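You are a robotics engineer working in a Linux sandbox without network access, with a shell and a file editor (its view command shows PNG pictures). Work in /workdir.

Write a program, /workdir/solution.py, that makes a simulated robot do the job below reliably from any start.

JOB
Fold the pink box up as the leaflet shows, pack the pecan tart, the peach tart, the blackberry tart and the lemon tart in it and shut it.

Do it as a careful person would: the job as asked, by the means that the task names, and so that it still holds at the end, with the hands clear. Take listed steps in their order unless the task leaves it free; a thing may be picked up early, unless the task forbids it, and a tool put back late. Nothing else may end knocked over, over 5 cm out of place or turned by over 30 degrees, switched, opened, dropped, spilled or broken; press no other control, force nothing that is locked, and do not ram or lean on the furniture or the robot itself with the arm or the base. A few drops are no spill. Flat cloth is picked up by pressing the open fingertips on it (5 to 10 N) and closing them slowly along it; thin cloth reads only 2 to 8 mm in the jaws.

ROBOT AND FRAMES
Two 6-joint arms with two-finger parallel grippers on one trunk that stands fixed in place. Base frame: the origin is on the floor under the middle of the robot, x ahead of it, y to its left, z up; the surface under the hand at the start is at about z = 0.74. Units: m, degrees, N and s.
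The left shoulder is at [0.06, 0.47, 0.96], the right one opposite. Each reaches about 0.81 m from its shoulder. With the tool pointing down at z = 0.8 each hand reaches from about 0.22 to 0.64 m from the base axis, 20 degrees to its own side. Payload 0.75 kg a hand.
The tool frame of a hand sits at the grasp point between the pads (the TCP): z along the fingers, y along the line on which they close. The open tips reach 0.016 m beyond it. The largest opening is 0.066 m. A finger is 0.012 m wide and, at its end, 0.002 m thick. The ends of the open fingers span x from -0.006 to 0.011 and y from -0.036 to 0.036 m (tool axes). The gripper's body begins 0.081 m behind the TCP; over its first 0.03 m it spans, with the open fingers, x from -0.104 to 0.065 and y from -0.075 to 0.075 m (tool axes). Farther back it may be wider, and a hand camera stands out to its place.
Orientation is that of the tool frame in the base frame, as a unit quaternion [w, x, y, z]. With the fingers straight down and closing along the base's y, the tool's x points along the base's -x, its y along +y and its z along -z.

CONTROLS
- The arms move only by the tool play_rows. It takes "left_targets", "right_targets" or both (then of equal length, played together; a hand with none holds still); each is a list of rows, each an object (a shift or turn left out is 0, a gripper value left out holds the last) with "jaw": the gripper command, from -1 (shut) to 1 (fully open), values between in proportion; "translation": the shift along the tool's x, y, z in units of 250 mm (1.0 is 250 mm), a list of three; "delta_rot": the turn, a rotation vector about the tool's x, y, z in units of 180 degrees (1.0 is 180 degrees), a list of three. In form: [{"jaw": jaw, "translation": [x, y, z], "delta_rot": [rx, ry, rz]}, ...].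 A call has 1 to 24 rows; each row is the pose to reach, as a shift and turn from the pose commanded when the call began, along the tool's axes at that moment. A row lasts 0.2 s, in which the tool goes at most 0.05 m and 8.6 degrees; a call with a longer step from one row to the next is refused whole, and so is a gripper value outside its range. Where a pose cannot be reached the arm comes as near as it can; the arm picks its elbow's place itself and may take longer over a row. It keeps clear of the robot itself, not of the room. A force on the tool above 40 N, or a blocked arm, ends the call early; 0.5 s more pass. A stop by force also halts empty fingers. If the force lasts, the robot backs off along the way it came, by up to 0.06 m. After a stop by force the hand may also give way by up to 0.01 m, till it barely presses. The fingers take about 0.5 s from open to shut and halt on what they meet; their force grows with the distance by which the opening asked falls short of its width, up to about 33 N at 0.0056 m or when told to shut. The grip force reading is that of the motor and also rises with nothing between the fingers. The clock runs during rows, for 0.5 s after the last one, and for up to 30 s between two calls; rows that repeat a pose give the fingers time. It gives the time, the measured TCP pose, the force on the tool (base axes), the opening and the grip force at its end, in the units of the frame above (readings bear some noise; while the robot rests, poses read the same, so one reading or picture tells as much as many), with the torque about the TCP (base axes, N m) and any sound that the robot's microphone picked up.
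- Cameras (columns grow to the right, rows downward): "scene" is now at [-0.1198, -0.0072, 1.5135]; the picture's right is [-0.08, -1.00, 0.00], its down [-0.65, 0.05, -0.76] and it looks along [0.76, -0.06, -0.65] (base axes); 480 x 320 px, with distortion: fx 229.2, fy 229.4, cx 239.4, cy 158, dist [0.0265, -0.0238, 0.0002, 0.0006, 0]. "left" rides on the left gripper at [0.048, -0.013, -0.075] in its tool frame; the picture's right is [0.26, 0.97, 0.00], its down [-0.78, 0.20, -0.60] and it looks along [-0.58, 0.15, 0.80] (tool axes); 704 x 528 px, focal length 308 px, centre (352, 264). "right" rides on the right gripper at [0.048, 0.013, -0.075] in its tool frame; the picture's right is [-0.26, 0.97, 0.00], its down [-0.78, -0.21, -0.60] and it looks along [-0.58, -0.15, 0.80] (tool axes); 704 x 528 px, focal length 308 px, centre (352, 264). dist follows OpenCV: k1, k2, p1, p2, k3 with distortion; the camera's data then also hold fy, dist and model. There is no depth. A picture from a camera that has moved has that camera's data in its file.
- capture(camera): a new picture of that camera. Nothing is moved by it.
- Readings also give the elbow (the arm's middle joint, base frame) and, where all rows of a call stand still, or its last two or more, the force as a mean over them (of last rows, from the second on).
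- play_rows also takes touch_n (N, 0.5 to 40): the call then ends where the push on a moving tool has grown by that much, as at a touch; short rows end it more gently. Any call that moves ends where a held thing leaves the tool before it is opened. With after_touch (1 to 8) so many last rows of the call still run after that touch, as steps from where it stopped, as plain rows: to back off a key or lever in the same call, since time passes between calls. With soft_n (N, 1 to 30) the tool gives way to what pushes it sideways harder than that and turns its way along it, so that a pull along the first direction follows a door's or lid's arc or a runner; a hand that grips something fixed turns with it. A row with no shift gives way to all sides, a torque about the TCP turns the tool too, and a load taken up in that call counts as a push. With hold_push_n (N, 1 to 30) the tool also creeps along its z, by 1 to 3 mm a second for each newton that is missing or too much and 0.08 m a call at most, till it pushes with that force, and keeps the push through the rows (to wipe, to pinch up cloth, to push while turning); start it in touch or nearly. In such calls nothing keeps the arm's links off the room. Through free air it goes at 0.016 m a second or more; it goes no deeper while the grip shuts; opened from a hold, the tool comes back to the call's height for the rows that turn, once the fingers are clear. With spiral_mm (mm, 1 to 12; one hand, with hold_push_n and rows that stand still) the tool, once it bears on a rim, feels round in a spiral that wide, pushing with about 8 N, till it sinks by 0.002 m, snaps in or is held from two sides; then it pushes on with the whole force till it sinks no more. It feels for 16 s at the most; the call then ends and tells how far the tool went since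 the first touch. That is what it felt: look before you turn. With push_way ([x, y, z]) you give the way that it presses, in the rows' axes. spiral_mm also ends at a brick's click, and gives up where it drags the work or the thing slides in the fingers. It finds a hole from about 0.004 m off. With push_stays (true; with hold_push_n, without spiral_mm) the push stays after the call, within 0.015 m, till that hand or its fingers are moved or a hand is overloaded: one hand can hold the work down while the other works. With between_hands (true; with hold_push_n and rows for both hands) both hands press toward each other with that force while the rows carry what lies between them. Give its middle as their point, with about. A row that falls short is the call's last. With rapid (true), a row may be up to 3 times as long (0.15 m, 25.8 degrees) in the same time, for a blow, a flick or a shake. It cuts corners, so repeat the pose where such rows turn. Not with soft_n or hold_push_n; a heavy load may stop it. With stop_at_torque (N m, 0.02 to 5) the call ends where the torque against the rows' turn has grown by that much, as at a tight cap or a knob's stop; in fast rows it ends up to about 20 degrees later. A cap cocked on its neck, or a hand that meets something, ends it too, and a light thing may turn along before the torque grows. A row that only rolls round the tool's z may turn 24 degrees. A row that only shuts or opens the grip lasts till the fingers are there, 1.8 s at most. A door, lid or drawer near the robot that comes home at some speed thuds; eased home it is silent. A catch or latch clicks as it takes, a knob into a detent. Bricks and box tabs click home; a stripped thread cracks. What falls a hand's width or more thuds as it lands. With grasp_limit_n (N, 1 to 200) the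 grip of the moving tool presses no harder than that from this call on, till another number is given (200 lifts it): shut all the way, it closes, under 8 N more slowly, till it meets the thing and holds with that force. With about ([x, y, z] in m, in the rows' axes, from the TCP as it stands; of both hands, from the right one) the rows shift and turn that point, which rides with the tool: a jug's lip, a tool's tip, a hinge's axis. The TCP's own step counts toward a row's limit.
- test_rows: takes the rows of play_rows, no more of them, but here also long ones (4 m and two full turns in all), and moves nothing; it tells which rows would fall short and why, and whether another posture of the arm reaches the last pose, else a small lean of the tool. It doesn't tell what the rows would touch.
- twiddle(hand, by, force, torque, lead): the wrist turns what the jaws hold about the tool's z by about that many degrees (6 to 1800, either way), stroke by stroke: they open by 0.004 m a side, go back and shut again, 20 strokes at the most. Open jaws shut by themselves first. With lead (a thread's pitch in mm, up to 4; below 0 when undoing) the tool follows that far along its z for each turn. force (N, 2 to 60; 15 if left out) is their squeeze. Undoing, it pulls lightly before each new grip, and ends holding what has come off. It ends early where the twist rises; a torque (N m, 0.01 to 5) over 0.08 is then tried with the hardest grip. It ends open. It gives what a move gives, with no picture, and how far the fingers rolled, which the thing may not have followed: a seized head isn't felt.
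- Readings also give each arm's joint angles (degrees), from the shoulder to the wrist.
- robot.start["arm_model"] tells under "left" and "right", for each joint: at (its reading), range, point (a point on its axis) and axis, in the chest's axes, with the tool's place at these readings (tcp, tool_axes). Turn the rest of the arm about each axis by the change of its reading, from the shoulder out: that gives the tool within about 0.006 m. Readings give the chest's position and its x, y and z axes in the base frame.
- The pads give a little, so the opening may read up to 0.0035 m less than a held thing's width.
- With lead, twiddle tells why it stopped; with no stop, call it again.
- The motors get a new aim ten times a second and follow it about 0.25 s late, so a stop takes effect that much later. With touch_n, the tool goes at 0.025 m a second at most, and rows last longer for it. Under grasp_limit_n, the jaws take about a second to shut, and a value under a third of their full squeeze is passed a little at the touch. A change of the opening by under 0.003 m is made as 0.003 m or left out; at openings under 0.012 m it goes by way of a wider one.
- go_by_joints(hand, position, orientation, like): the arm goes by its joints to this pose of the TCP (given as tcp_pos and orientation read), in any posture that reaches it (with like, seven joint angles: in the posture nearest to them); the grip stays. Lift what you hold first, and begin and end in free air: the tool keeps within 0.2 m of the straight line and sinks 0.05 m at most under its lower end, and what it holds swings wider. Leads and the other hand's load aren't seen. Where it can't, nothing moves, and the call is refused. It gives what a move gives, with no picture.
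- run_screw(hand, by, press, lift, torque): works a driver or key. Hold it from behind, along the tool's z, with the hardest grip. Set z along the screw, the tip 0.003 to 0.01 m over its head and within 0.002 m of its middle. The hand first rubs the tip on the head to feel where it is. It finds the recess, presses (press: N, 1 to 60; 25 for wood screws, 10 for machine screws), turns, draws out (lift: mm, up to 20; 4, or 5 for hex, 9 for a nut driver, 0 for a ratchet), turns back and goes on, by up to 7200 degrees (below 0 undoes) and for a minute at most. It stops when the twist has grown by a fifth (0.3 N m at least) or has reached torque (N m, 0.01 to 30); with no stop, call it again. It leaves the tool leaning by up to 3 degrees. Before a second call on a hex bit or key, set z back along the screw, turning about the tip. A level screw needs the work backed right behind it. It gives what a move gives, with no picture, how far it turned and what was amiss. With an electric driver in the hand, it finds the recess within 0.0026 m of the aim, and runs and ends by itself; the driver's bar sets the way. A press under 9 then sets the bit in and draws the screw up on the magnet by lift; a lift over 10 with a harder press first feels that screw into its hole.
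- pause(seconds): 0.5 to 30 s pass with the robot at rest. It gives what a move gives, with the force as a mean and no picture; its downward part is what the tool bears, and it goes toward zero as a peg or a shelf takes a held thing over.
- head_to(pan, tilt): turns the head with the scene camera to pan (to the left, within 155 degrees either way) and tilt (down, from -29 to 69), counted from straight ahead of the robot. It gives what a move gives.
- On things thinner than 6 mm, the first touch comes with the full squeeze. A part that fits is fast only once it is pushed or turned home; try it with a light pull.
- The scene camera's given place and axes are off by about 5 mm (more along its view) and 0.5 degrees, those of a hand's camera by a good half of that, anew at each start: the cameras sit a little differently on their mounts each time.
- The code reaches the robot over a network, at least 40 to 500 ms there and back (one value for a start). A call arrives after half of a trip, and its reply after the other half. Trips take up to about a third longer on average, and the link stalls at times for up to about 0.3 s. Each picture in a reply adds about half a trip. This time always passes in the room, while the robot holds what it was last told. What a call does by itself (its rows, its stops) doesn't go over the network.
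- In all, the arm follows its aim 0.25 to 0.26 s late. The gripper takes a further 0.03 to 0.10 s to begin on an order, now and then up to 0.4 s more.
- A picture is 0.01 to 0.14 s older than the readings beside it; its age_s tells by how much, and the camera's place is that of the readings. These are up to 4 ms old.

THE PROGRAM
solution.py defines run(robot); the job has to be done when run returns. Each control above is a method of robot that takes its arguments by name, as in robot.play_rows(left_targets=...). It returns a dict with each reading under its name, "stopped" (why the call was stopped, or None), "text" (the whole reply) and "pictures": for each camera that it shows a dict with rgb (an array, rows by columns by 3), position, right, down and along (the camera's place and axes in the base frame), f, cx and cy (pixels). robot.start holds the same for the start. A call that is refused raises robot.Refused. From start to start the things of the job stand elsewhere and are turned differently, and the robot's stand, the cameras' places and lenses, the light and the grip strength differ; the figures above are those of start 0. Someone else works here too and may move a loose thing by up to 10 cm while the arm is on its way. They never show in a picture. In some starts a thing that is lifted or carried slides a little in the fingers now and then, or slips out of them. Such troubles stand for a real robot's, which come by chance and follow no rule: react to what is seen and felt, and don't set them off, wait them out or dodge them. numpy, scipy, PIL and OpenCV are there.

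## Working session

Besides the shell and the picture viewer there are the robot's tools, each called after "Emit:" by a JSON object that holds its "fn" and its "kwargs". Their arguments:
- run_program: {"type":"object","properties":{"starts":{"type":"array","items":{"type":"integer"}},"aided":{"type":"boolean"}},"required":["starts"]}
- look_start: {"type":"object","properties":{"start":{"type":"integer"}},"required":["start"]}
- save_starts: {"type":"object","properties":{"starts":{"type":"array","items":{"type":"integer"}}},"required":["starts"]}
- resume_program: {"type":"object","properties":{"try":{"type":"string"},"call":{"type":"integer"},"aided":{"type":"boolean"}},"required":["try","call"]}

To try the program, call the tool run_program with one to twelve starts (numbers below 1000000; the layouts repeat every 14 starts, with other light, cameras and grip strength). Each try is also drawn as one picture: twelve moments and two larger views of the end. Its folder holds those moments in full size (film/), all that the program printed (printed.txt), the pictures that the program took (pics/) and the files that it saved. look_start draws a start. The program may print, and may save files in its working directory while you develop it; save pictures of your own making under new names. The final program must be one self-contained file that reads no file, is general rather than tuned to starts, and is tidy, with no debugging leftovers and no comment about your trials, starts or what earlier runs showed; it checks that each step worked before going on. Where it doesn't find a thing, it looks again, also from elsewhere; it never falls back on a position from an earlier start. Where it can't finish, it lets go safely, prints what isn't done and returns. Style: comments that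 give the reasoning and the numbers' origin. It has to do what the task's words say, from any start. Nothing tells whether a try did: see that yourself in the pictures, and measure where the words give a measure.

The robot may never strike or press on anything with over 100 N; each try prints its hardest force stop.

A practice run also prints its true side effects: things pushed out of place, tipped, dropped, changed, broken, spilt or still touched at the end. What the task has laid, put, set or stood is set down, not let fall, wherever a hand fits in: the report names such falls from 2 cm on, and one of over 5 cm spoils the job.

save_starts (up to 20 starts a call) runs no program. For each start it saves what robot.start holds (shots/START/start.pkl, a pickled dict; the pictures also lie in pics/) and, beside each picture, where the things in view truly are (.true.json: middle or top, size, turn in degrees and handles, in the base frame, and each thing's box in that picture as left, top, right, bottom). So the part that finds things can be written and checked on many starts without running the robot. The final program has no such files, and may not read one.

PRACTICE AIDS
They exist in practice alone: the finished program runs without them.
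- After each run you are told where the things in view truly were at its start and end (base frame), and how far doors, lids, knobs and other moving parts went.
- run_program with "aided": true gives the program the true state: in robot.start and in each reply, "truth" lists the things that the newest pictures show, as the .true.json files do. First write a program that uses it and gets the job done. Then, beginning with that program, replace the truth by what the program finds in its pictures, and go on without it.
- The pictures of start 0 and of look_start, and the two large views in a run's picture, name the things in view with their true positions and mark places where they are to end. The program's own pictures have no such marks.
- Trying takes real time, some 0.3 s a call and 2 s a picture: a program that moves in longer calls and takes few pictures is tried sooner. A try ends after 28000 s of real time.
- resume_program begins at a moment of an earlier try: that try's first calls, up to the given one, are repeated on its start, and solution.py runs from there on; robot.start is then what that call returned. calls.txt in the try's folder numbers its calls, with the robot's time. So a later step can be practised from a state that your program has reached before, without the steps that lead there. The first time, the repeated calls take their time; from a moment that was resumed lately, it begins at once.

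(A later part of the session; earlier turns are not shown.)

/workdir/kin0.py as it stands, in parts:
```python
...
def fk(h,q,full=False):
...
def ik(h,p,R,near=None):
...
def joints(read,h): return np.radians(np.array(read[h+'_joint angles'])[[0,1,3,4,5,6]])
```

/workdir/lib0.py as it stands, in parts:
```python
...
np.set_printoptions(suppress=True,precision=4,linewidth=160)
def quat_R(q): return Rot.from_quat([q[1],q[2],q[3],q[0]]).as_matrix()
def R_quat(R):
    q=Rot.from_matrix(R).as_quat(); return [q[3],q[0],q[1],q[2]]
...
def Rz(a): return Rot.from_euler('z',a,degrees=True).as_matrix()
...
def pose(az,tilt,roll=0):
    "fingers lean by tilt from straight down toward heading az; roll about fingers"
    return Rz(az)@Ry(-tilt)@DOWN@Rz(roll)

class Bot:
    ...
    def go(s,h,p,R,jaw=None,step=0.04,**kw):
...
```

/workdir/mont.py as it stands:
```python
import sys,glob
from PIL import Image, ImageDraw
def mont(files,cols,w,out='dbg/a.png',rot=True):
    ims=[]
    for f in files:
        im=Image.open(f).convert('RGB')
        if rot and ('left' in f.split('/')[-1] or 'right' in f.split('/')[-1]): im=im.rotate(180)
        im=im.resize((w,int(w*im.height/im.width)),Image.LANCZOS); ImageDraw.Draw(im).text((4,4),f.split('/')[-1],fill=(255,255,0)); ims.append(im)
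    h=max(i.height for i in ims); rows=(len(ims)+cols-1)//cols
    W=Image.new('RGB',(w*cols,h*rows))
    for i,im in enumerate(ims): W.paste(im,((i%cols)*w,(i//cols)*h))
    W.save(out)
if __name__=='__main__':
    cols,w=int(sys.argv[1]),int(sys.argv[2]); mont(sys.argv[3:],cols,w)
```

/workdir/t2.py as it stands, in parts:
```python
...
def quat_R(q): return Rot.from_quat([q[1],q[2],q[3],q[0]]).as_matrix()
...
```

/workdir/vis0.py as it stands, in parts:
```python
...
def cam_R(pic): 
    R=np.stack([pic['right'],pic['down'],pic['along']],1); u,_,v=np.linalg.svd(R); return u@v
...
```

Emit:
{"fn": "run_program", "kwargs": {"starts": [0]}}

```text
start 0: the program ran to its end; ended at 155 s after 153 calls; force stops 0; side effects: none; picture: runs/004_start0/film.png
truly, at the start (base frame, m): pink box middle [0.462, 0.066, 0.741], turned 5.0 degrees; pecan tart middle [0.445, -0.363, 0.755], turned 66.0 degrees; pink box inside top [0.462, 0.067, 0.743], turned 5.0 degrees; peach tart middle [0.479, -0.288, 0.755], turned 103.0 degrees; blackberry tart middle [0.363, -0.326, 0.755], turned 140.0 degrees; lemon tart middle [0.397, -0.251, 0.755], turned 177.0 degrees; pink box left side middle [0.361, 0.057, 0.741], turned to -0.0 degrees (shut 90.0, open 0.0); pink box left front ear middle [0.37, -0.05, 0.741], turned to -0.0 degrees (shut 90.0, open 0.0); pink box front wall middle [0.472, -0.041, 0.741], turned to -0.0 degrees (shut 90.0, open 0.0); pink box left back ear middle [0.352, 0.163, 0.741], turned to 0.0 degrees (shut 90.0, open 0.0); pink box wall top middle [0.474, -0.07, 0.741], turned to -0.0 degrees (shut 90.0, open 0.0); pink box inner wall middle [0.477, -0.098, 0.741], turned to 0.0 degrees (shut 90.0, open 0.0); small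 baking sheet middle [0.421, -0.307, 0.744], turned 66.0 degrees; pink box back wall middle [0.453, 0.173, 0.741], turned to -0.0 degrees (shut 90.0, open 0.0); pink box right side middle [0.564, 0.075, 0.741], turned to -0.0 degrees (shut 90.0, open 0.0); pink box right front ear middle [0.573, -0.033, 0.741], turned to -0.0 degrees (shut 90.0, open 0.0)
truly, at the end (base frame, m): pink box middle [0.462, 0.066, 0.741], turned 5.0 degrees; pecan tart middle [0.445, -0.363, 0.755], turned 66.0 degrees; pink box inside top [0.462, 0.067, 0.743], turned 5.0 degrees; peach tart middle [0.479, -0.288, 0.755], turned 103.0 degrees; blackberry tart middle [0.363, -0.326, 0.755], turned 140.0 degrees; lemon tart middle [0.397, -0.251, 0.755], turned 177.0 degrees; small baking sheet middle [0.421, -0.307, 0.744], turned 66.0 degrees; pink box left lid wing middle [0.353, 0.27, 0.741], turned to 0.0 degrees (shut 90.0, open 0.0); pink box lid flap middle [0.436, 0.371, 0.741], turned to 0.0 degrees (shut 90.0, open 0.0); pink box lid middle [0.444, 0.274, 0.741], turned to 0.0 degrees (shut 90.0, open 0.0); pink box left back ear middle [0.352, 0.163, 0.741], turned to 0.0 degrees (shut 90.0, open 0.0); pink box right lid wing middle [0.535, 0.285, 0.741], turned to 0.0 degrees (shut 90.0, open 0.0); pink box back wall middle [0.453, 0.173, 0.741], turned to -0.0 degrees (shut 90.0, open 0.0); pink box right back ear middle [0.555, 0.181, 0.741], turned to 0.0 degrees (shut 90.0, open 0.0); pink box inner wall middle [0.477, -0.098, 0.741], turned to 0.0 degrees (shut 90.0, open 0.0); pink box left side middle [0.361, 0.057, 0.741], turned to -0.0 degrees (shut 90.0, open 0.0)
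truly, parts that move: pink box left side turns from 90 (shut) to 0 (open) degrees: -0 at the start, -0 to -0 on the way, -0 at the end; pink box left front ear turns from 90 (shut) to 0 (open) degrees: -0 at the start, -0 to -0 on the way, -0 at the end; pink box front wall turns from 90 (shut) to 0 (open) degrees: -0 at the start, -0 to -0 on the way, -0 at the end; pink box left back ear turns from 90 (shut) to 0 (open) degrees: 0 at the start, 0 to 0 on the way, 0 at the end; pink box wall top turns from 90 (shut) to 0 (open) degrees: -0 at the start, -0 to -0 on the way, -0 at the end; pink box inner wall turns from 90 (shut) to 0 (open) degrees: 0 at the start, 0 to 0 on the way, 0 at the end; pink box back wall turns from 90 (shut) to 0 (open) degrees: -0 at the start, -0 to -0 on the way, -0 at the end; pink box right side turns from 90 (shut) to 0 (open) degrees: -0 at the start, -0 to -0 on the way, -0 at the end
7, 42.9, -99.2]
right cmd [ 0.43   -0.2128  0.86  ] err [-0.8 -0.9 -5.9] dR [-0.34  0.41 -0.11] [-4.1, -1.0, -1.6] None [22.5, 22.7, 0.0, 105.9, 39.9, 47.8, -90.4]
right cmd [ 0.43   -0.2078  0.8465] err [2.5 0.7 3.9] dR [-0.36 -0.59  0.33] [1.4, 0.4, 3.0] None [21.2, 23.3, 0.0, 109.0, 51.9, 44.6, -107.0]
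right cmd [ 0.427  -0.2056  0.8494] err [-2.4 -3.1 -8.4] dR [-0.68  0.95  0.  ] [-1.5, -1.6, -2.4] None [24.1, 23.3, 0.0, 107.7, 40.5, 43.8, -95.0]
right cmd [ 0.4165 -0.23    0.86  ] err [ 2.3 -0.5 -7.1] dR [-0.67  0.27 -0.07] [6.2, 3.5, -2.9] None [20.5, 20.7, 0.0, 110.1, 42.1, 47.4, -107.6]
right cmd [ 0.37 -0.23  0.86] err [ 1.4 -1.6 -3.8] dR [-0.25  0.08  0.31] [5.8, 2.7, -2.1] None [24.7, 12.6, 0.0, 121.5, 42.4, 40.0, -97.5]
right cmd [ 0.37   -0.23    0.8408] err [ 3.5 -0.7  3.3] dR [-0.34 -1.12  0.06] [0.8, -0.2, 1.4] None [23.0, 15.5, 0.0, 121.7, 48.9, 40.5, -100.3]
right cmd [ 0.3732 -0.23    0.8388] err [-0.8 -2.  -0.3] dR [-0.29  0.38 -0.19] [-3.8, -1.4, 0.4] None [24.2, 15.6, 0.0, 121.7, 45.2, 38.8, -100.8]
right cmd [ 0.3702 -0.2275  0.8386] err [ 2.3 -1.3  0.8] dR [-0.27 -0.41  0.14] [-1.0, 0.2, 1.7] None [24.5, 15.6, 0.0, 121.7, 46.2, 38.5, -101.4]
right cmd [ 0.3701 -0.23    0.8438] err [-0.6 -1.9 -1.9] dR [-0.36 -0.03  0.04] [-6.3, -1.3, 0.6] None [23.4, 15.6, 0.0, 121.4, 46.3, 41.2, -104.1]
right cmd [ 0.37   -0.2279  0.8421] err [ 2.9 -1.3 -1. ] dR [-0.01 -0.04  0.13] [3.6, 1.8, -1.3] None [24.3, 15.6, 0.0, 121.3, 45.9, 39.3, -101.9]
right cmd [ 0.4058 -0.23    0.8273] err [-3.8 -0.8  1.2] dR [-0.19  0.3   0.28] [-5.0, -2.2, 1.7] None [24.1, 19.7, 0.0, 116.3, 40.5, 37.3, -95.6]
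right cmd [ 0.4022 -0.23    0.8261] err [-0.4 -1.8  1.1] dR [-0.25 -0.35 -0.4 ] [-6.5, -2.8, 1.8] None [22.7, 21.5, 0.0, 113.8, 40.6, 42.4, -99.8]
right cmd [ 0.4022 -0.23    0.828 ] err [ 1.   0.4 -2.3] dR [-0.31  0.3   0.62] [5.6, 1.9, -1.1] None [22.4, 21.6, 0.0, 114.9, 44.7, 40.8, -101.6]
right cmd [ 0.4028 -0.23    0.8434] err [ 3.2 -1.8 -4.3] dR [-0.47  0.2  -0.04] [6.2, 2.3, -2.9] None [22.4, 19.3, 0.0, 115.1, 42.6, 40.8, -96.2]
right cmd [ 0.4056 -0.2266  0.8523] err [-1.2 -2.7 -6.7] dR [-0.72  0.59 -0.14] [-2.2, -0.3, -2.9] None [22.4, 19.3, 0.0, 113.5, 41.1, 44.1, -96.6]
right cmd [ 0.4174 -0.2156  0.86  ] err [-0.3 -4.1 -1.8] dR [-0.75  0.25 -0.27] [-5.1, -1.8, -0.1] None [22.4, 19.3, 0.0, 111.3, 43.1, 44.3, -98.0]
right cmd [ 0.35 -0.35  0.95] err [-0.7  0.5 -6.3] dR [-0.34  0.8   0.46] [1.4, 0.4, -5.4] None [22.6, -3.5, 0.0, 117.0, 0.0, 67.4, 22.2]
```

```bash
cd /workdir && python3 mont.py 2 704 $(ls runs/004_start0/pics/*.png | grep -v /000_)
cat lib0.py kin0.py > t2.py; cat >> t2.py <<'EOF'
import cv2
D=pickle.load(open('runs/004_start0/id.pkl','rb'))
rows=[];prev=None
for h,p,R,r in D:
    qm=ik(h,np.array(r[h+'_tcp_pos']),quat_R(r[h+'_orientation']),joints(r,h)); qc=ik(h,p,R,qm)
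    if qc is None: continue
    J=fk(h,qm,True)[2]; tau=J.T@np.r_[r[h+'_ft_force'],r[h+'_wrist_torque']]
    if prev is not None and prev[0]==h: rows.append((h,np.degrees(qc-prev[1]),np.degrees(qc-qm),tau))
    prev=(h,qc,qm)
im=np.full((900,1800,3),255,'u1')
for j in range(6):
    cx=150+300*j
    for cy in(150,450,750): cv2.line(im,(cx-140,cy),(cx+140,cy),(200,200,200)); cv2.line(im,(cx,cy-140),(cx,cy+140),(200,200,200))
    for h,dq,e,tau in rows:
        c=(255,0,0) if h=='left' else (0,0,255)
        cv2.circle(im,(int(cx+np.clip(dq[j],-7,7)*20),int(150-e[j]*70)),2,c,-1)
        cv2.circle(im,(int(cx+e[j]*70),int(450-tau[j]*(40 if j<3 else 300))),2,c,-1)
    for h in('left','right'):
        a=np.array([(dq[j],e[j],tau[j]) for hh,dq,e,tau in rows if hh==h])
        print(j,h,'e+',np.median(a[a[:,0]>2,1]).round(2),'e-',np.median(a[a[:,0]<-2,1]).round(2),'tau/rad',np.polyfit(np.radians(a[:,1]),a[:,2],1).round(2))
cv2.imwrite('dbg/b.png',im[:600])
EOF
python3 t2.py
```

```text
0 left e+ -0.03 e- 0.1 tau/rad [-26.74   0.03]
0 right e+ 0.16 e- 0.0 tau/rad [-19.56   0.08]
1 left e+ 0.71 e- -1.05 tau/rad [-30.87   0.28]
1 right e+ 0.09 e- -1.21 tau/rad [-15.36   0.24]
2 left e+ 0.33 e- -0.63 tau/rad [-157.36   -0.46]
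2 right e+ 0.76 e- -0.24 tau/rad [-198.75    0.92]
3 left e+ -0.19 e- -0.9 tau/rad [-1.09 -0.02]
3 right e+ 1.07 e- 0.53 tau/rad [ 1.07 -0.02]
4 left e+ 0.26 e- -0.36 tau/rad [60.42 -0.04]
4 right e+ 0.33 e- -0.43 tau/rad [34.64  0.04]
5 left e+ 0.69 e- 0.19 tau/rad [ 0.95 -0.01]
5 right e+ -0.02 e- -0.55 tau/rad [1.16 0.01]
```

View /workdir/dbg/a.png

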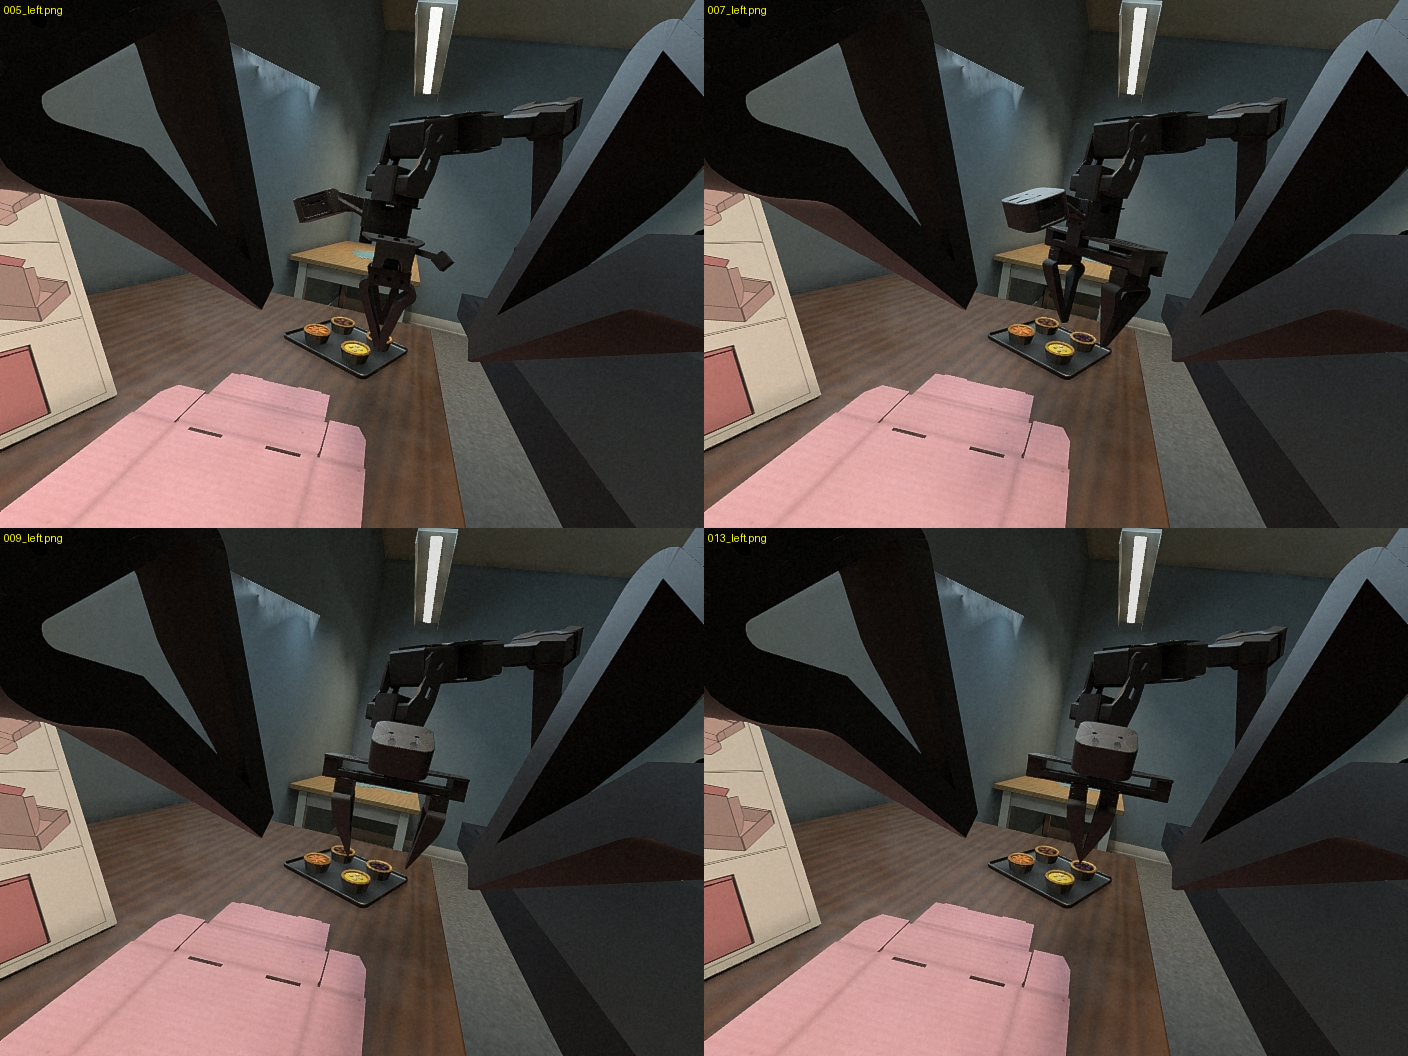

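View /workdir/dbg/b.png

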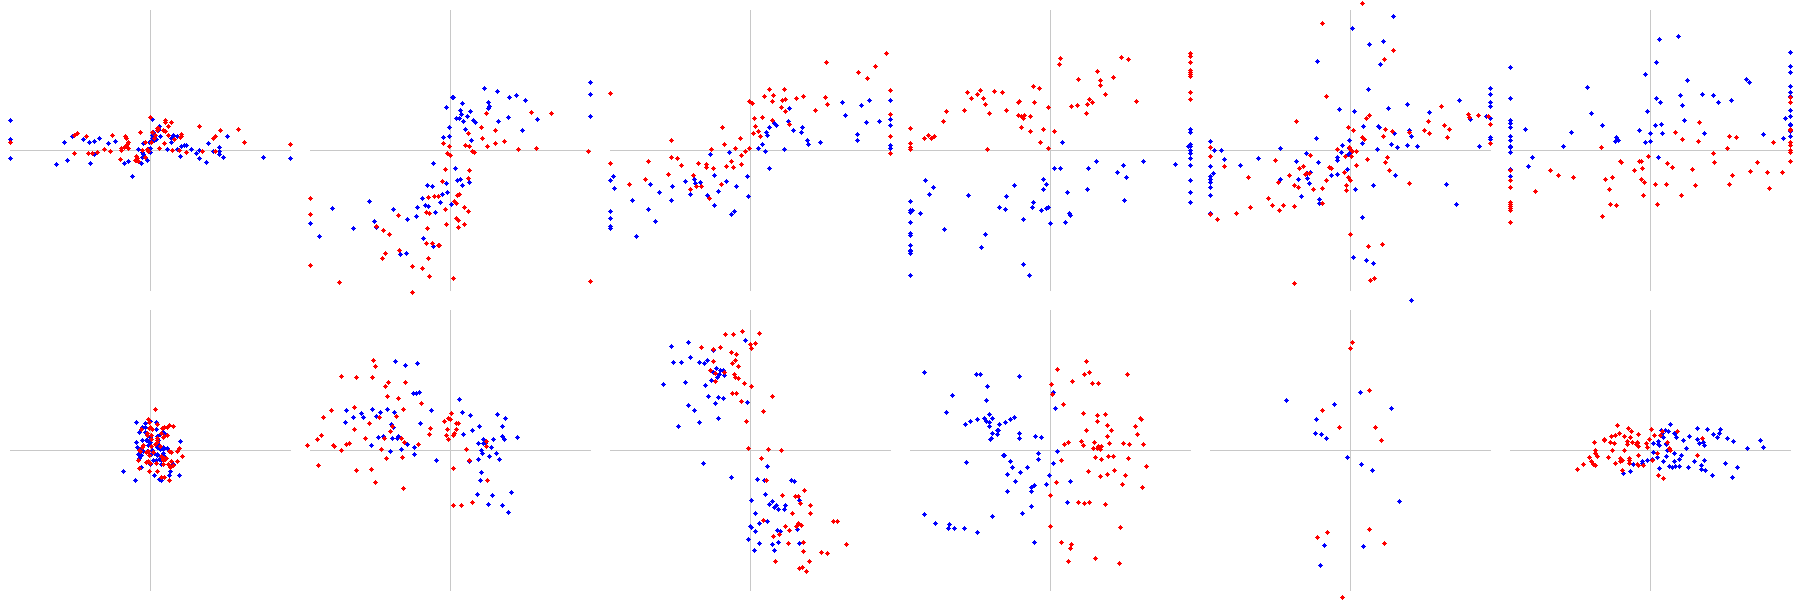

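```bash
cd /workdir && sed -i 's/^def quat_R/_F=open("log.txt","a")\ndef print(*a,**k): _F.write(" ".join(str(x) for x in a)+"\\n"); _F.flush()\ndef quat_R/' lib0.py && cat lib0.py kin0.py > solution.py; cat >> solution.py <<'EOF'
def run(robot):
    b=Bot(robot); data=[]
    def rec(tag,h,r):
        p,R=b.cmd[h]; data.append((tag,h,p,R,{k:v for k,v in r.items() if k.startswith(h) or k=='time'}))
    for h,g in(('left',1),('right',-1)):
        p=np.array([0.42,0.15*g,0.86]); R=pose(-42*g,8)
        r=robot.go_by_joints(hand=h,position=list(p),orientation=R_quat(R)); b.cmd[h]=(p,R); rec('gbj',h,r); print(r['text'])
        q0=ik(h,p,R)
        for j in range(6):
            for d in (3,2.5,2,1.5,1,0,-3,-2.5,-2,-1.5,-1,0):
                q=q0.copy(); q[j]+=np.radians(d); rec(f'j{j} {d}',h,b.go(h,*fk(h,q)))
                if d in(3,-3): rec(f'j{j} pause',h,robot.pause(seconds=3))
        p=np.array([0.42,0.15*g,0.785]) if g==1 else np.array([0.46,-0.16,0.785])
        b.go(h,p,R,jaw=-1); robot.pause(seconds=1)
        for z in np.arange(0.775,0.735,-0.003):
            rec('z',h,b.go(h,[p[0],p[1],z],R))
        t=Rz(-42*g)
        for d in (0.005,0.01,0.015,0.02,0.03,0):
            rec('tan',h,b.go(h,np.array([p[0],p[1],z])-t[:,1]*d*g,R))
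        for d in (0.005,0.01,0.015,0.02,0):
            rec('rad',h,b.go(h,np.array([p[0],p[1],z])-t[:,0]*d,R))
        for z in np.arange(0.741,0.78,0.004):
            rec('up',h,b.go(h,[p[0],p[1],z],R))
        b.go(h,[p[0],p[1],0.9],R)
        b.go(h,[0.35,0.35*g,0.95],pose(0,0))
    pickle.dump(data,open('id.pkl','wb'))
EOF
cat lib0.py kin0.py | grep -v '^_F=\|^def print' > klib.py
cat > t2.py <<'EOF'
from klib import *
import sys
D=pickle.load(open(sys.argv[1]+'/id.pkl','rb'))
np.set_printoptions(precision=2)
out={}
for tag,h,p,R,r in D:
    qm=ik(h,np.array(r[h+'_tcp_pos']),quat_R(r[h+'_orientation']),joints(r,h)); qc=ik(h,p,R,qm); e=np.degrees(qc-qm)
    if tag[0]=='j':
        j=int(tag[1]); out.setdefault((h,j),[]).append('%s:%.2f'%(tag[3:4] if 'pause' in tag else tag[3:],e[j]))
    elif h=='left' or tag=='z': print(tag,h,round(p[2]*1000),'e',e,'dp',(r[h+'_tcp_pos']-p)*1000,r[h+'_ft_force'])
for k,v in out.items(): print(k,' '.join(v))
EOF
```

```text
(no output)
```

Emit:
{"fn": "run_program", "kwargs": {"starts": [0]}}

```text
start 0: the program ran to its end; ended at 279 s after 248 calls; force stops 2, the hardest at 43 N; side effects: none; picture: runs/005_start0/film.png
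truly, at the start (base frame, m): pink box middle [0.462, 0.066, 0.741], turned 5.0 degrees; pecan tart middle [0.445, -0.363, 0.755], turned 66.0 degrees; pink box inside top [0.462, 0.067, 0.743], turned 5.0 degrees; peach tart middle [0.479, -0.288, 0.755], turned 103.0 degrees; blackberry tart middle [0.363, -0.326, 0.755], turned 140.0 degrees; lemon tart middle [0.397, -0.251, 0.755], turned 177.0 degrees; pink box left side middle [0.361, 0.057, 0.741], turned to -0.0 degrees (shut 90.0, open 0.0); pink box left front ear middle [0.37, -0.05, 0.741], turned to -0.0 degrees (shut 90.0, open 0.0); pink box front wall middle [0.472, -0.041, 0.741], turned to -0.0 degrees (shut 90.0, open 0.0); pink box left back ear middle [0.352, 0.163, 0.741], turned to 0.0 degrees (shut 90.0, open 0.0); pink box wall top middle [0.474, -0.07, 0.741], turned to -0.0 degrees (shut 90.0, open 0.0); pink box inner wall middle [0.477, -0.098, 0.741], turned to 0.0 degrees (shut 90.0, open 0.0); small baking sheet middle [0.421, -0.307, 0.744], turned 66.0 degrees; pink box back wall middle [0.453, 0.173, 0.741], turned to -0.0 degrees (shut 90.0, open 0.0); pink box right side middle [0.564, 0.075, 0.741], turned to -0.0 degrees (shut 90.0, open 0.0); pink box right front ear middle [0.573, -0.033, 0.741], turned to -0.0 degrees (shut 90.0, open 0.0)
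truly, at the end (base frame, m): pink box middle [0.459, 0.062, 0.741], turned 5.0 degrees; pecan tart middle [0.445, -0.363, 0.755], turned 66.0 degrees; pink box inside top [0.459, 0.064, 0.743], turned 5.0 degrees; peach tart middle [0.479, -0.288, 0.755], turned 103.0 degrees; blackberry tart middle [0.363, -0.326, 0.755], turned 140.0 degrees; lemon tart middle [0.397, -0.251, 0.755], turned 177.0 degrees; small baking sheet middle [0.421, -0.307, 0.744], turned 66.0 degrees; pink box lid flap middle [0.431, 0.367, 0.741], turned to -0.0 degrees (shut 90.0, open 0.0); pink box left lid wing middle [0.348, 0.265, 0.742], turned to 0.1 degrees (shut 90.0, open 0.0); pink box lid middle [0.44, 0.27, 0.741], turned to 0.0 degrees (shut 90.0, open 0.0); pink box left back ear middle [0.348, 0.159, 0.742], turned to 0.3 degrees (shut 90.0, open 0.0); pink box right lid wing middle [0.531, 0.282, 0.742], turned to 0.0 degrees (shut 90.0, open 0.0); pink box back wall middle [0.449, 0.169, 0.741], turned to -0.0 degrees (shut 90.0, open 0.0); pink box right back ear middle [0.551, 0.178, 0.742], turned to 0.2 degrees (shut 90.0, open 0.0); pink box inner wall middle [0.475, -0.102, 0.742], turned to -0.0 degrees (shut 90.0, open 0.0); pink box left front ear middle [0.368, -0.055, 0.742], turned to -0.0 degrees (shut 90.0, open 0.0)
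truly, parts that move: pink box left side turns from 90 (shut) to 0 (open) degrees: -0 at the start, -0 to 0.3 on the way, 0.3 at the end; pink box left front ear turns from 90 (shut) to 0 (open) degrees: -0 at the start, -0 to -0 on the way, -0 at the end; pink box front wall turns from 90 (shut) to 0 (open) degrees: -0 at the start, -0 to -0 on the way, 0 at the end; pink box left back ear turns from 90 (shut) to 0 (open) degrees: 0 at the start, 0 to 0.3 on the way, 0.3 at the end; pink box wall top turns from 90 (shut) to 0 (open) degrees: -0 at the start, -0 to -0 on the way, -0 at the end; pink box inner wall turns from 90 (shut) to 0 (open) degrees: 0 at the start, 0 to 0 on the way, -0 at the end; pink box back wall turns from 90 (shut) to 0 (open) degrees: -0 at the start, -0 to 0.1 on the way, -0 at the end; pink box right side turns from 90 (shut) to 0 (open) degrees: -0 at the start, -0 to -0 on the way, 0 at the end
```

```bash
cd /workdir && python3 t2.py $(ls -d runs/* | tail -1)
```

```text
gbj left 860 e [-0.06 -2.02  0.2   0.13 -0.56 -0.36] dp [ -3.5   2.9 -16.1] [7.4, -5.9, -2.7]
z left 775 e [ 0.01 -0.18 -0.14  0.07 -0.21 -0.01] dp [-1.5  1.7 -2.2] [0.6, 0.3, 3.2]
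z left 772 e [-0.01 -0.24 -0.23  0.17 -0.21 -0.11] dp [-2.1  2.3 -3.1] [-2.1, 0.5, 2.8]
z left 769 e [-0.03 -0.28 -0.17  0.12 -0.34 -0.08] dp [-2.4  2.2 -3.2] [-1.4, 1.4, 2.6]
z left 766 e [-0.04 -0.22 -0.19  0.24 -0.14 -0.14] dp [-1.8  1.9 -2.8] [0.4, 0.3, 2.9]
z left 763 e [-0.01 -0.39 -0.24  0.24  0.07 -0.11] dp [-1.8  2.2 -4.3] [0.3, 0.5, 2.5]
z left 760 e [ 0.03 -0.07 -0.16  0.06 -0.29  0.06] dp [-1.5  1.9 -1.4] [-1.0, 0.8, 6.8]
z left 757 e [ 0.03  0.28 -0.11  0.13 -0.58  0.01] dp [-1.   1.6  1.6] [-4.4, 4.4, 13.8]
z left 754 e [ 0.    0.75 -0.35  0.22 -0.35 -0.09] dp [-0.4  1.   4.6] [-5.8, 5.8, 19.9]
z left 751 e [ 0.06  1.06 -0.24  0.05 -0.72 -0.02] dp [0.1 0.7 7.5] [-7.7, 7.6, 22.8]
z left 748 e [ 0.03  1.39 -0.24  0.08 -0.69 -0.06] dp [ 1.  -0.3 10.3] [-9.3, 8.0, 26.4]
z left 745 e [ 0.02  1.78 -0.25  0.19 -0.86 -0.06] dp [ 1.7 -0.7 13.5] [-11.5, 9.5, 30.0]
z left 742 e [ 0.07  2.19 -0.36  0.03 -0.75  0.16] dp [ 2.6 -1.4 16.5] [-13.8, 12.3, 33.2]
z left 739 e [-0.09  2.44 -0.03  0.32 -0.91 -0.1 ] dp [ 4.2 -3.8 20. ] [-0.3, -1.1, -1.0]
z left 736 e [-0.12  2.84 -0.07  0.51 -1.3  -0.39] dp [ 4.2 -3.6 23. ] [-2.7, 1.2, 2.7]
tan left 736 e [ 0.51  2.82 -0.05  0.41 -1.3  -0.05] dp [ 7.65  0.12 22.9 ] [-1.1, 1.0, 3.6]
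tan left 736 e [ 0.83  2.84 -0.09  0.61 -1.23 -0.02] dp [ 9.79  2.33 23.  ] [-1.6, 4.0, 4.9]
tan left 736 e [ 0.05  2.8  -0.02  0.53 -1.33 -0.22] dp [ 5.24 -2.75 22.9 ] [-4.5, 2.4, 2.0]
tan left 736 e [ 0.43  2.82 -0.07  0.74 -1.23 -0.36] dp [ 7.78 -0.14 22.9 ] [-3.1, 4.0, 4.2]
tan left 736 e [ 0.08  2.84 -0.21  0.67 -1.09 -0.29] dp [ 5.27 -2.31 22.6 ] [-2.8, 3.7, 3.1]
tan left 736 e [-0.1   2.81 -0.05  0.85 -1.13 -0.87] dp [ 5.3 -3.4 23. ] [-2.2, 1.3, 4.7]
rad left 736 e [-0.04  2.33  0.9   0.67 -1.18 -0.54] dp [ 8.92 -6.45 22.8 ] [6.9, -6.1, 3.3]
rad left 736 e [-0.02  2.34  1.    0.67 -1.29 -0.52] dp [ 9.33 -6.59 23.  ] [6.5, -5.1, 1.1]
rad left 736 e [-0.01  2.43  0.84  0.69 -1.23 -0.54] dp [ 8.95 -6.24 22.9 ] [6.6, -6.1, 3.0]
rad left 736 e [-0.03  2.42  0.97  0.7  -1.34 -0.57] dp [ 9.26 -6.68 23.  ] [5.9, -6.5, 2.8]
rad left 736 e [ 0.02  3.28 -1.03  0.55 -0.68 -0.28] dp [ 2.8 -0.7 22.9] [-5.2, 4.8, 3.8]
up left 741 e [ 0.01  2.45 -0.54  0.38 -0.92 -0.06] dp [ 2.1 -0.7 17.9] [-1.9, 1.3, -0.9]
up left 745 e [-0.02  1.94 -0.46  0.49 -0.63 -0.16] dp [ 1.8 -0.4 14. ] [0.6, -0.5, -2.6]
up left 749 e [-0.06  1.46 -0.42  0.52 -0.81 -0.27] dp [ 0.   0.8 10. ] [2.3, -2.4, -5.5]
up left 753 e [-0.03  1.39 -0.34  0.34 -0.78 -0.1 ] dp [0.2 0.5 9.8] [2.9, -2.6, -4.6]
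up left 757 e [-0.03  1.33 -0.28  0.33 -0.79 -0.1 ] dp [0.3 0.4 9.6] [2.4, -2.2, -5.0]
up left 761 e [-0.04  1.3  -0.33  0.5  -0.74 -0.22] dp [0.2 0.9 9.1] [1.2, -1.9, -4.7]
up left 765 e [ 0.01  1.33 -0.28  0.26 -0.89  0.  ] dp [0.  0.9 9.5] [2.2, -2.1, -5.1]
up left 769 e [ 0.01  1.25 -0.22  0.25 -0.87  0.  ] dp [0.1 0.8 9.1] [2.2, -1.1, -3.9]
up left 773 e [-0.03  1.22 -0.26  0.36 -0.94 -0.11] dp [-0.5  1.2  8.6] [0.6, -0.8, -4.6]
up left 777 e [-0.05  1.14 -0.25  0.36 -0.88 -0.13] dp [-0.6  1.1  8. ] [0.9, -0.8, -6.3]
z right 775 e [-0.06 -0.18 -0.75  0.26 -0.46 -0.06] dp [-5.6 -4.4 -5.2] [-5.7, -3.1, 2.2]
z right 772 e [-0.05 -0.14 -0.83  0.2  -0.16 -0.01] dp [-5.2 -4.  -5.1] [-3.3, -2.6, 2.5]
z right 769 e [-0.09 -0.33 -0.74  0.31 -0.2  -0.12] dp [-5.4 -4.1 -6.4] [-3.5, -2.8, 2.4]
z right 766 e [-0.06 -0.47 -0.62  0.21 -0.41  0.09] dp [-5.7 -4.4 -7.1] [-7.4, -4.2, 2.5]
z right 763 e [-0.08 -0.26 -0.56  0.26 -0.56  0.03] dp [-5.3 -4.  -5.1] [-7.8, -6.2, 7.8]
z right 760 e [-0.06  0.06 -0.51  0.27 -0.93  0.03] dp [-5.1 -4.  -2.2] [-11.0, -8.6, 12.8]
z right 757 e [-0.06  0.4  -0.5   0.27 -1.29  0.03] dp [-5.  -4.   0.7] [-11.3, -8.8, 17.8]
z right 754 e [-0.06  0.73 -0.47  0.28 -1.65  0.02] dp [-4.9 -3.9  3.6] [-10.9, -9.4, 22.8]
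z right 751 e [-0.07  1.14 -0.58  0.34 -1.84 -0.14] dp [-4.8 -3.9  6.6] [-13.7, -10.6, 28.6]
z right 748 e [ 0.07  1.55 -0.61  0.41 -2.    0.06] dp [-3.4 -4.5 10. ] [2.7, 2.4, -0.3]
z right 745 e [ 0.06  1.88 -0.56  0.3  -2.24  0.12] dp [-3.  -3.8 13. ] [1.5, 0.1, 2.2]
z right 742 e [ 0.06  2.3  -0.69  0.35 -2.41  0.08] dp [-2.9 -3.8 16. ] [-2.5, -1.1, 7.6]
z right 739 e [ 0.06  2.65 -0.71  0.36 -2.75  0.07] dp [-2.8 -3.8 18.9] [-5.4, -3.0, 13.7]
z right 736 e [ 0.07  3.01 -0.73  0.36 -3.09  0.07] dp [-2.7 -3.8 21.8] [-9.8, -8.0, 18.5]
('left', 0) 3:-0.07 p:-0.07 2.5:-0.05 2:-0.25 1.5:0.00 1:-0.17 0:-0.08 -3:0.07 p:-0.05 -2.5:0.04 -2:-0.03 -1.5:0.02 -1:0.09 0:-0.07
('left', 1) 3:-0.17 p:-0.38 2.5:-0.92 2:-1.40 1.5:-1.83 1:-1.93 0:-1.89 -3:-1.85 p:-1.78 -2.5:-1.22 -2:-0.67 -1.5:-0.19 -1:-0.12 0:-0.17
('left', 2) 3:-0.12 p:-0.28 2.5:-0.62 2:-0.50 1.5:-0.87 1:-0.39 0:-0.84 -3:-0.68 p:-0.53 -2.5:-0.12 -2:-0.35 -1.5:-0.54 -1:-0.32 0:-0.35
('left', 3) 3:0.31 p:0.19 2.5:-0.19 2:-0.73 1.5:-0.15 1:-0.71 0:-0.38 -3:-0.32 p:-0.19 -2.5:-0.05 -2:0.33 -1.5:0.16 -1:0.54 0:0.27
('left', 4) 3:-0.23 p:-0.43 2.5:-0.50 2:-0.38 1.5:-0.25 1:-0.51 0:-0.27 -3:-0.49 p:-0.23 -2.5:0.07 -2:0.33 -1.5:0.55 -1:0.10 0:0.13
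('left', 5) 3:0.52 p:0.51 2.5:-0.06 2:-0.38 1.5:-0.10 1:-0.61 0:-0.13 -3:-0.09 p:-0.05 -2.5:0.25 -2:0.76 -1.5:0.22 -1:0.39 0:0.34
('right', 0) 3:-0.15 p:-0.15 2.5:0.07 2:-0.27 1.5:-0.15 1:-0.04 0:-0.03 -3:0.06 p:0.06 -2.5:0.24 -2:-0.00 -1.5:0.23 -1:0.14 0:0.06
('right', 1) 3:-0.50 p:-0.66 2.5:-1.16 2:-1.67 1.5:-2.06 1:-2.03 0:-1.72 -3:-1.83 p:-1.77 -2.5:-1.22 -2:-0.73 -1.5:-0.48 -1:-0.30 0:-0.35
('right', 2) 3:-0.33 p:-0.73 2.5:-0.65 2:-0.84 1.5:-0.95 1:-0.68 0:-0.96 -3:-1.24 p:-0.94 -2.5:-0.39 -2:-0.23 -1.5:-0.57 -1:-0.34 0:-0.02
('right', 3) 3:-0.03 p:-0.08 2.5:-0.28 2:-0.31 1.5:-0.36 1:-0.01 0:-0.38 -3:-0.24 p:-0.30 -2.5:0.02 -2:0.14 -1.5:0.34 -1:0.29 0:0.13
('right', 4) 3:0.65 p:0.47 2.5:-0.12 2:-0.41 1.5:-0.58 1:-0.29 0:-0.26 -3:-0.45 p:-0.33 -2.5:0.27 -2:0.59 -1.5:0.26 -1:0.80 0:0.08
('right', 5) 3:0.16 p:0.15 2.5:-0.00 2:-0.40 1.5:-0.34 1:-0.15 0:-0.54 -3:-0.29 p:-0.29 -2.5:0.25 -2:-0.05 -1.5:0.03 -1:-0.09 0:0.14
```

```bash
cd /workdir && cat > t3.py <<'EOF'
from klib import *
import cv2
from vis0 import cam_R
for i in (0,1,3,5,7,9,12):
  d=pickle.load(open(f'shots/{i}/start.pkl','rb'))
  for h in('left','right'):
    pic=d['pictures'][h]; R=quat_R(d[h+'_orientation']); t=R.T@(pic['position']-d[h+'_tcp_pos']); C=R.T@cam_R(pic)
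    if i==0: print(h,t,C.T,pic['f'])
    if h=='left':
        im=pic['rgb'][130:290,190:480]; im=(255*(im/255.)**0.6).astype('u1')
        im=cv2.resize(im,None,fx=3,fy=3,interpolation=cv2.INTER_CUBIC)
        for s in(1,-1):
            for x in(-0.006,0,0.006):
                for z in (0.016,0.006,-0.004):
                    c=C.T@(np.array([x,s*0.033,z])-t); u=pic['f']*c[0]/c[2]+pic['cx']; v=pic['f']*c[1]/c[2]+pic['cy']
                    cv2.circle(im,(int((u-190)*3),int((v-130)*3)),3,(0,255,0) if z==0.016 else (255,255,0),-1)
        cv2.imwrite(f'dbg/k{i}.png',im[...,::-1])
EOF
python3 t3.py; python3 mont.py 2 700 dbg/k0.png dbg/k1.png dbg/k3.png dbg/k5.png dbg/k7.png dbg/k12.png
```

```text
left [ 0.0481 -0.0121 -0.0749] [[ 0.2571  0.9664  0.0005]
 [-0.775   0.2065 -0.5973]
 [-0.5773  0.1532  0.802 ]] 308.3
right [ 0.048   0.0118 -0.0742] [[-0.256   0.9667 -0.0013]
 [-0.7747 -0.2059 -0.5979]
 [-0.5783 -0.152   0.8016]] 308.3
```

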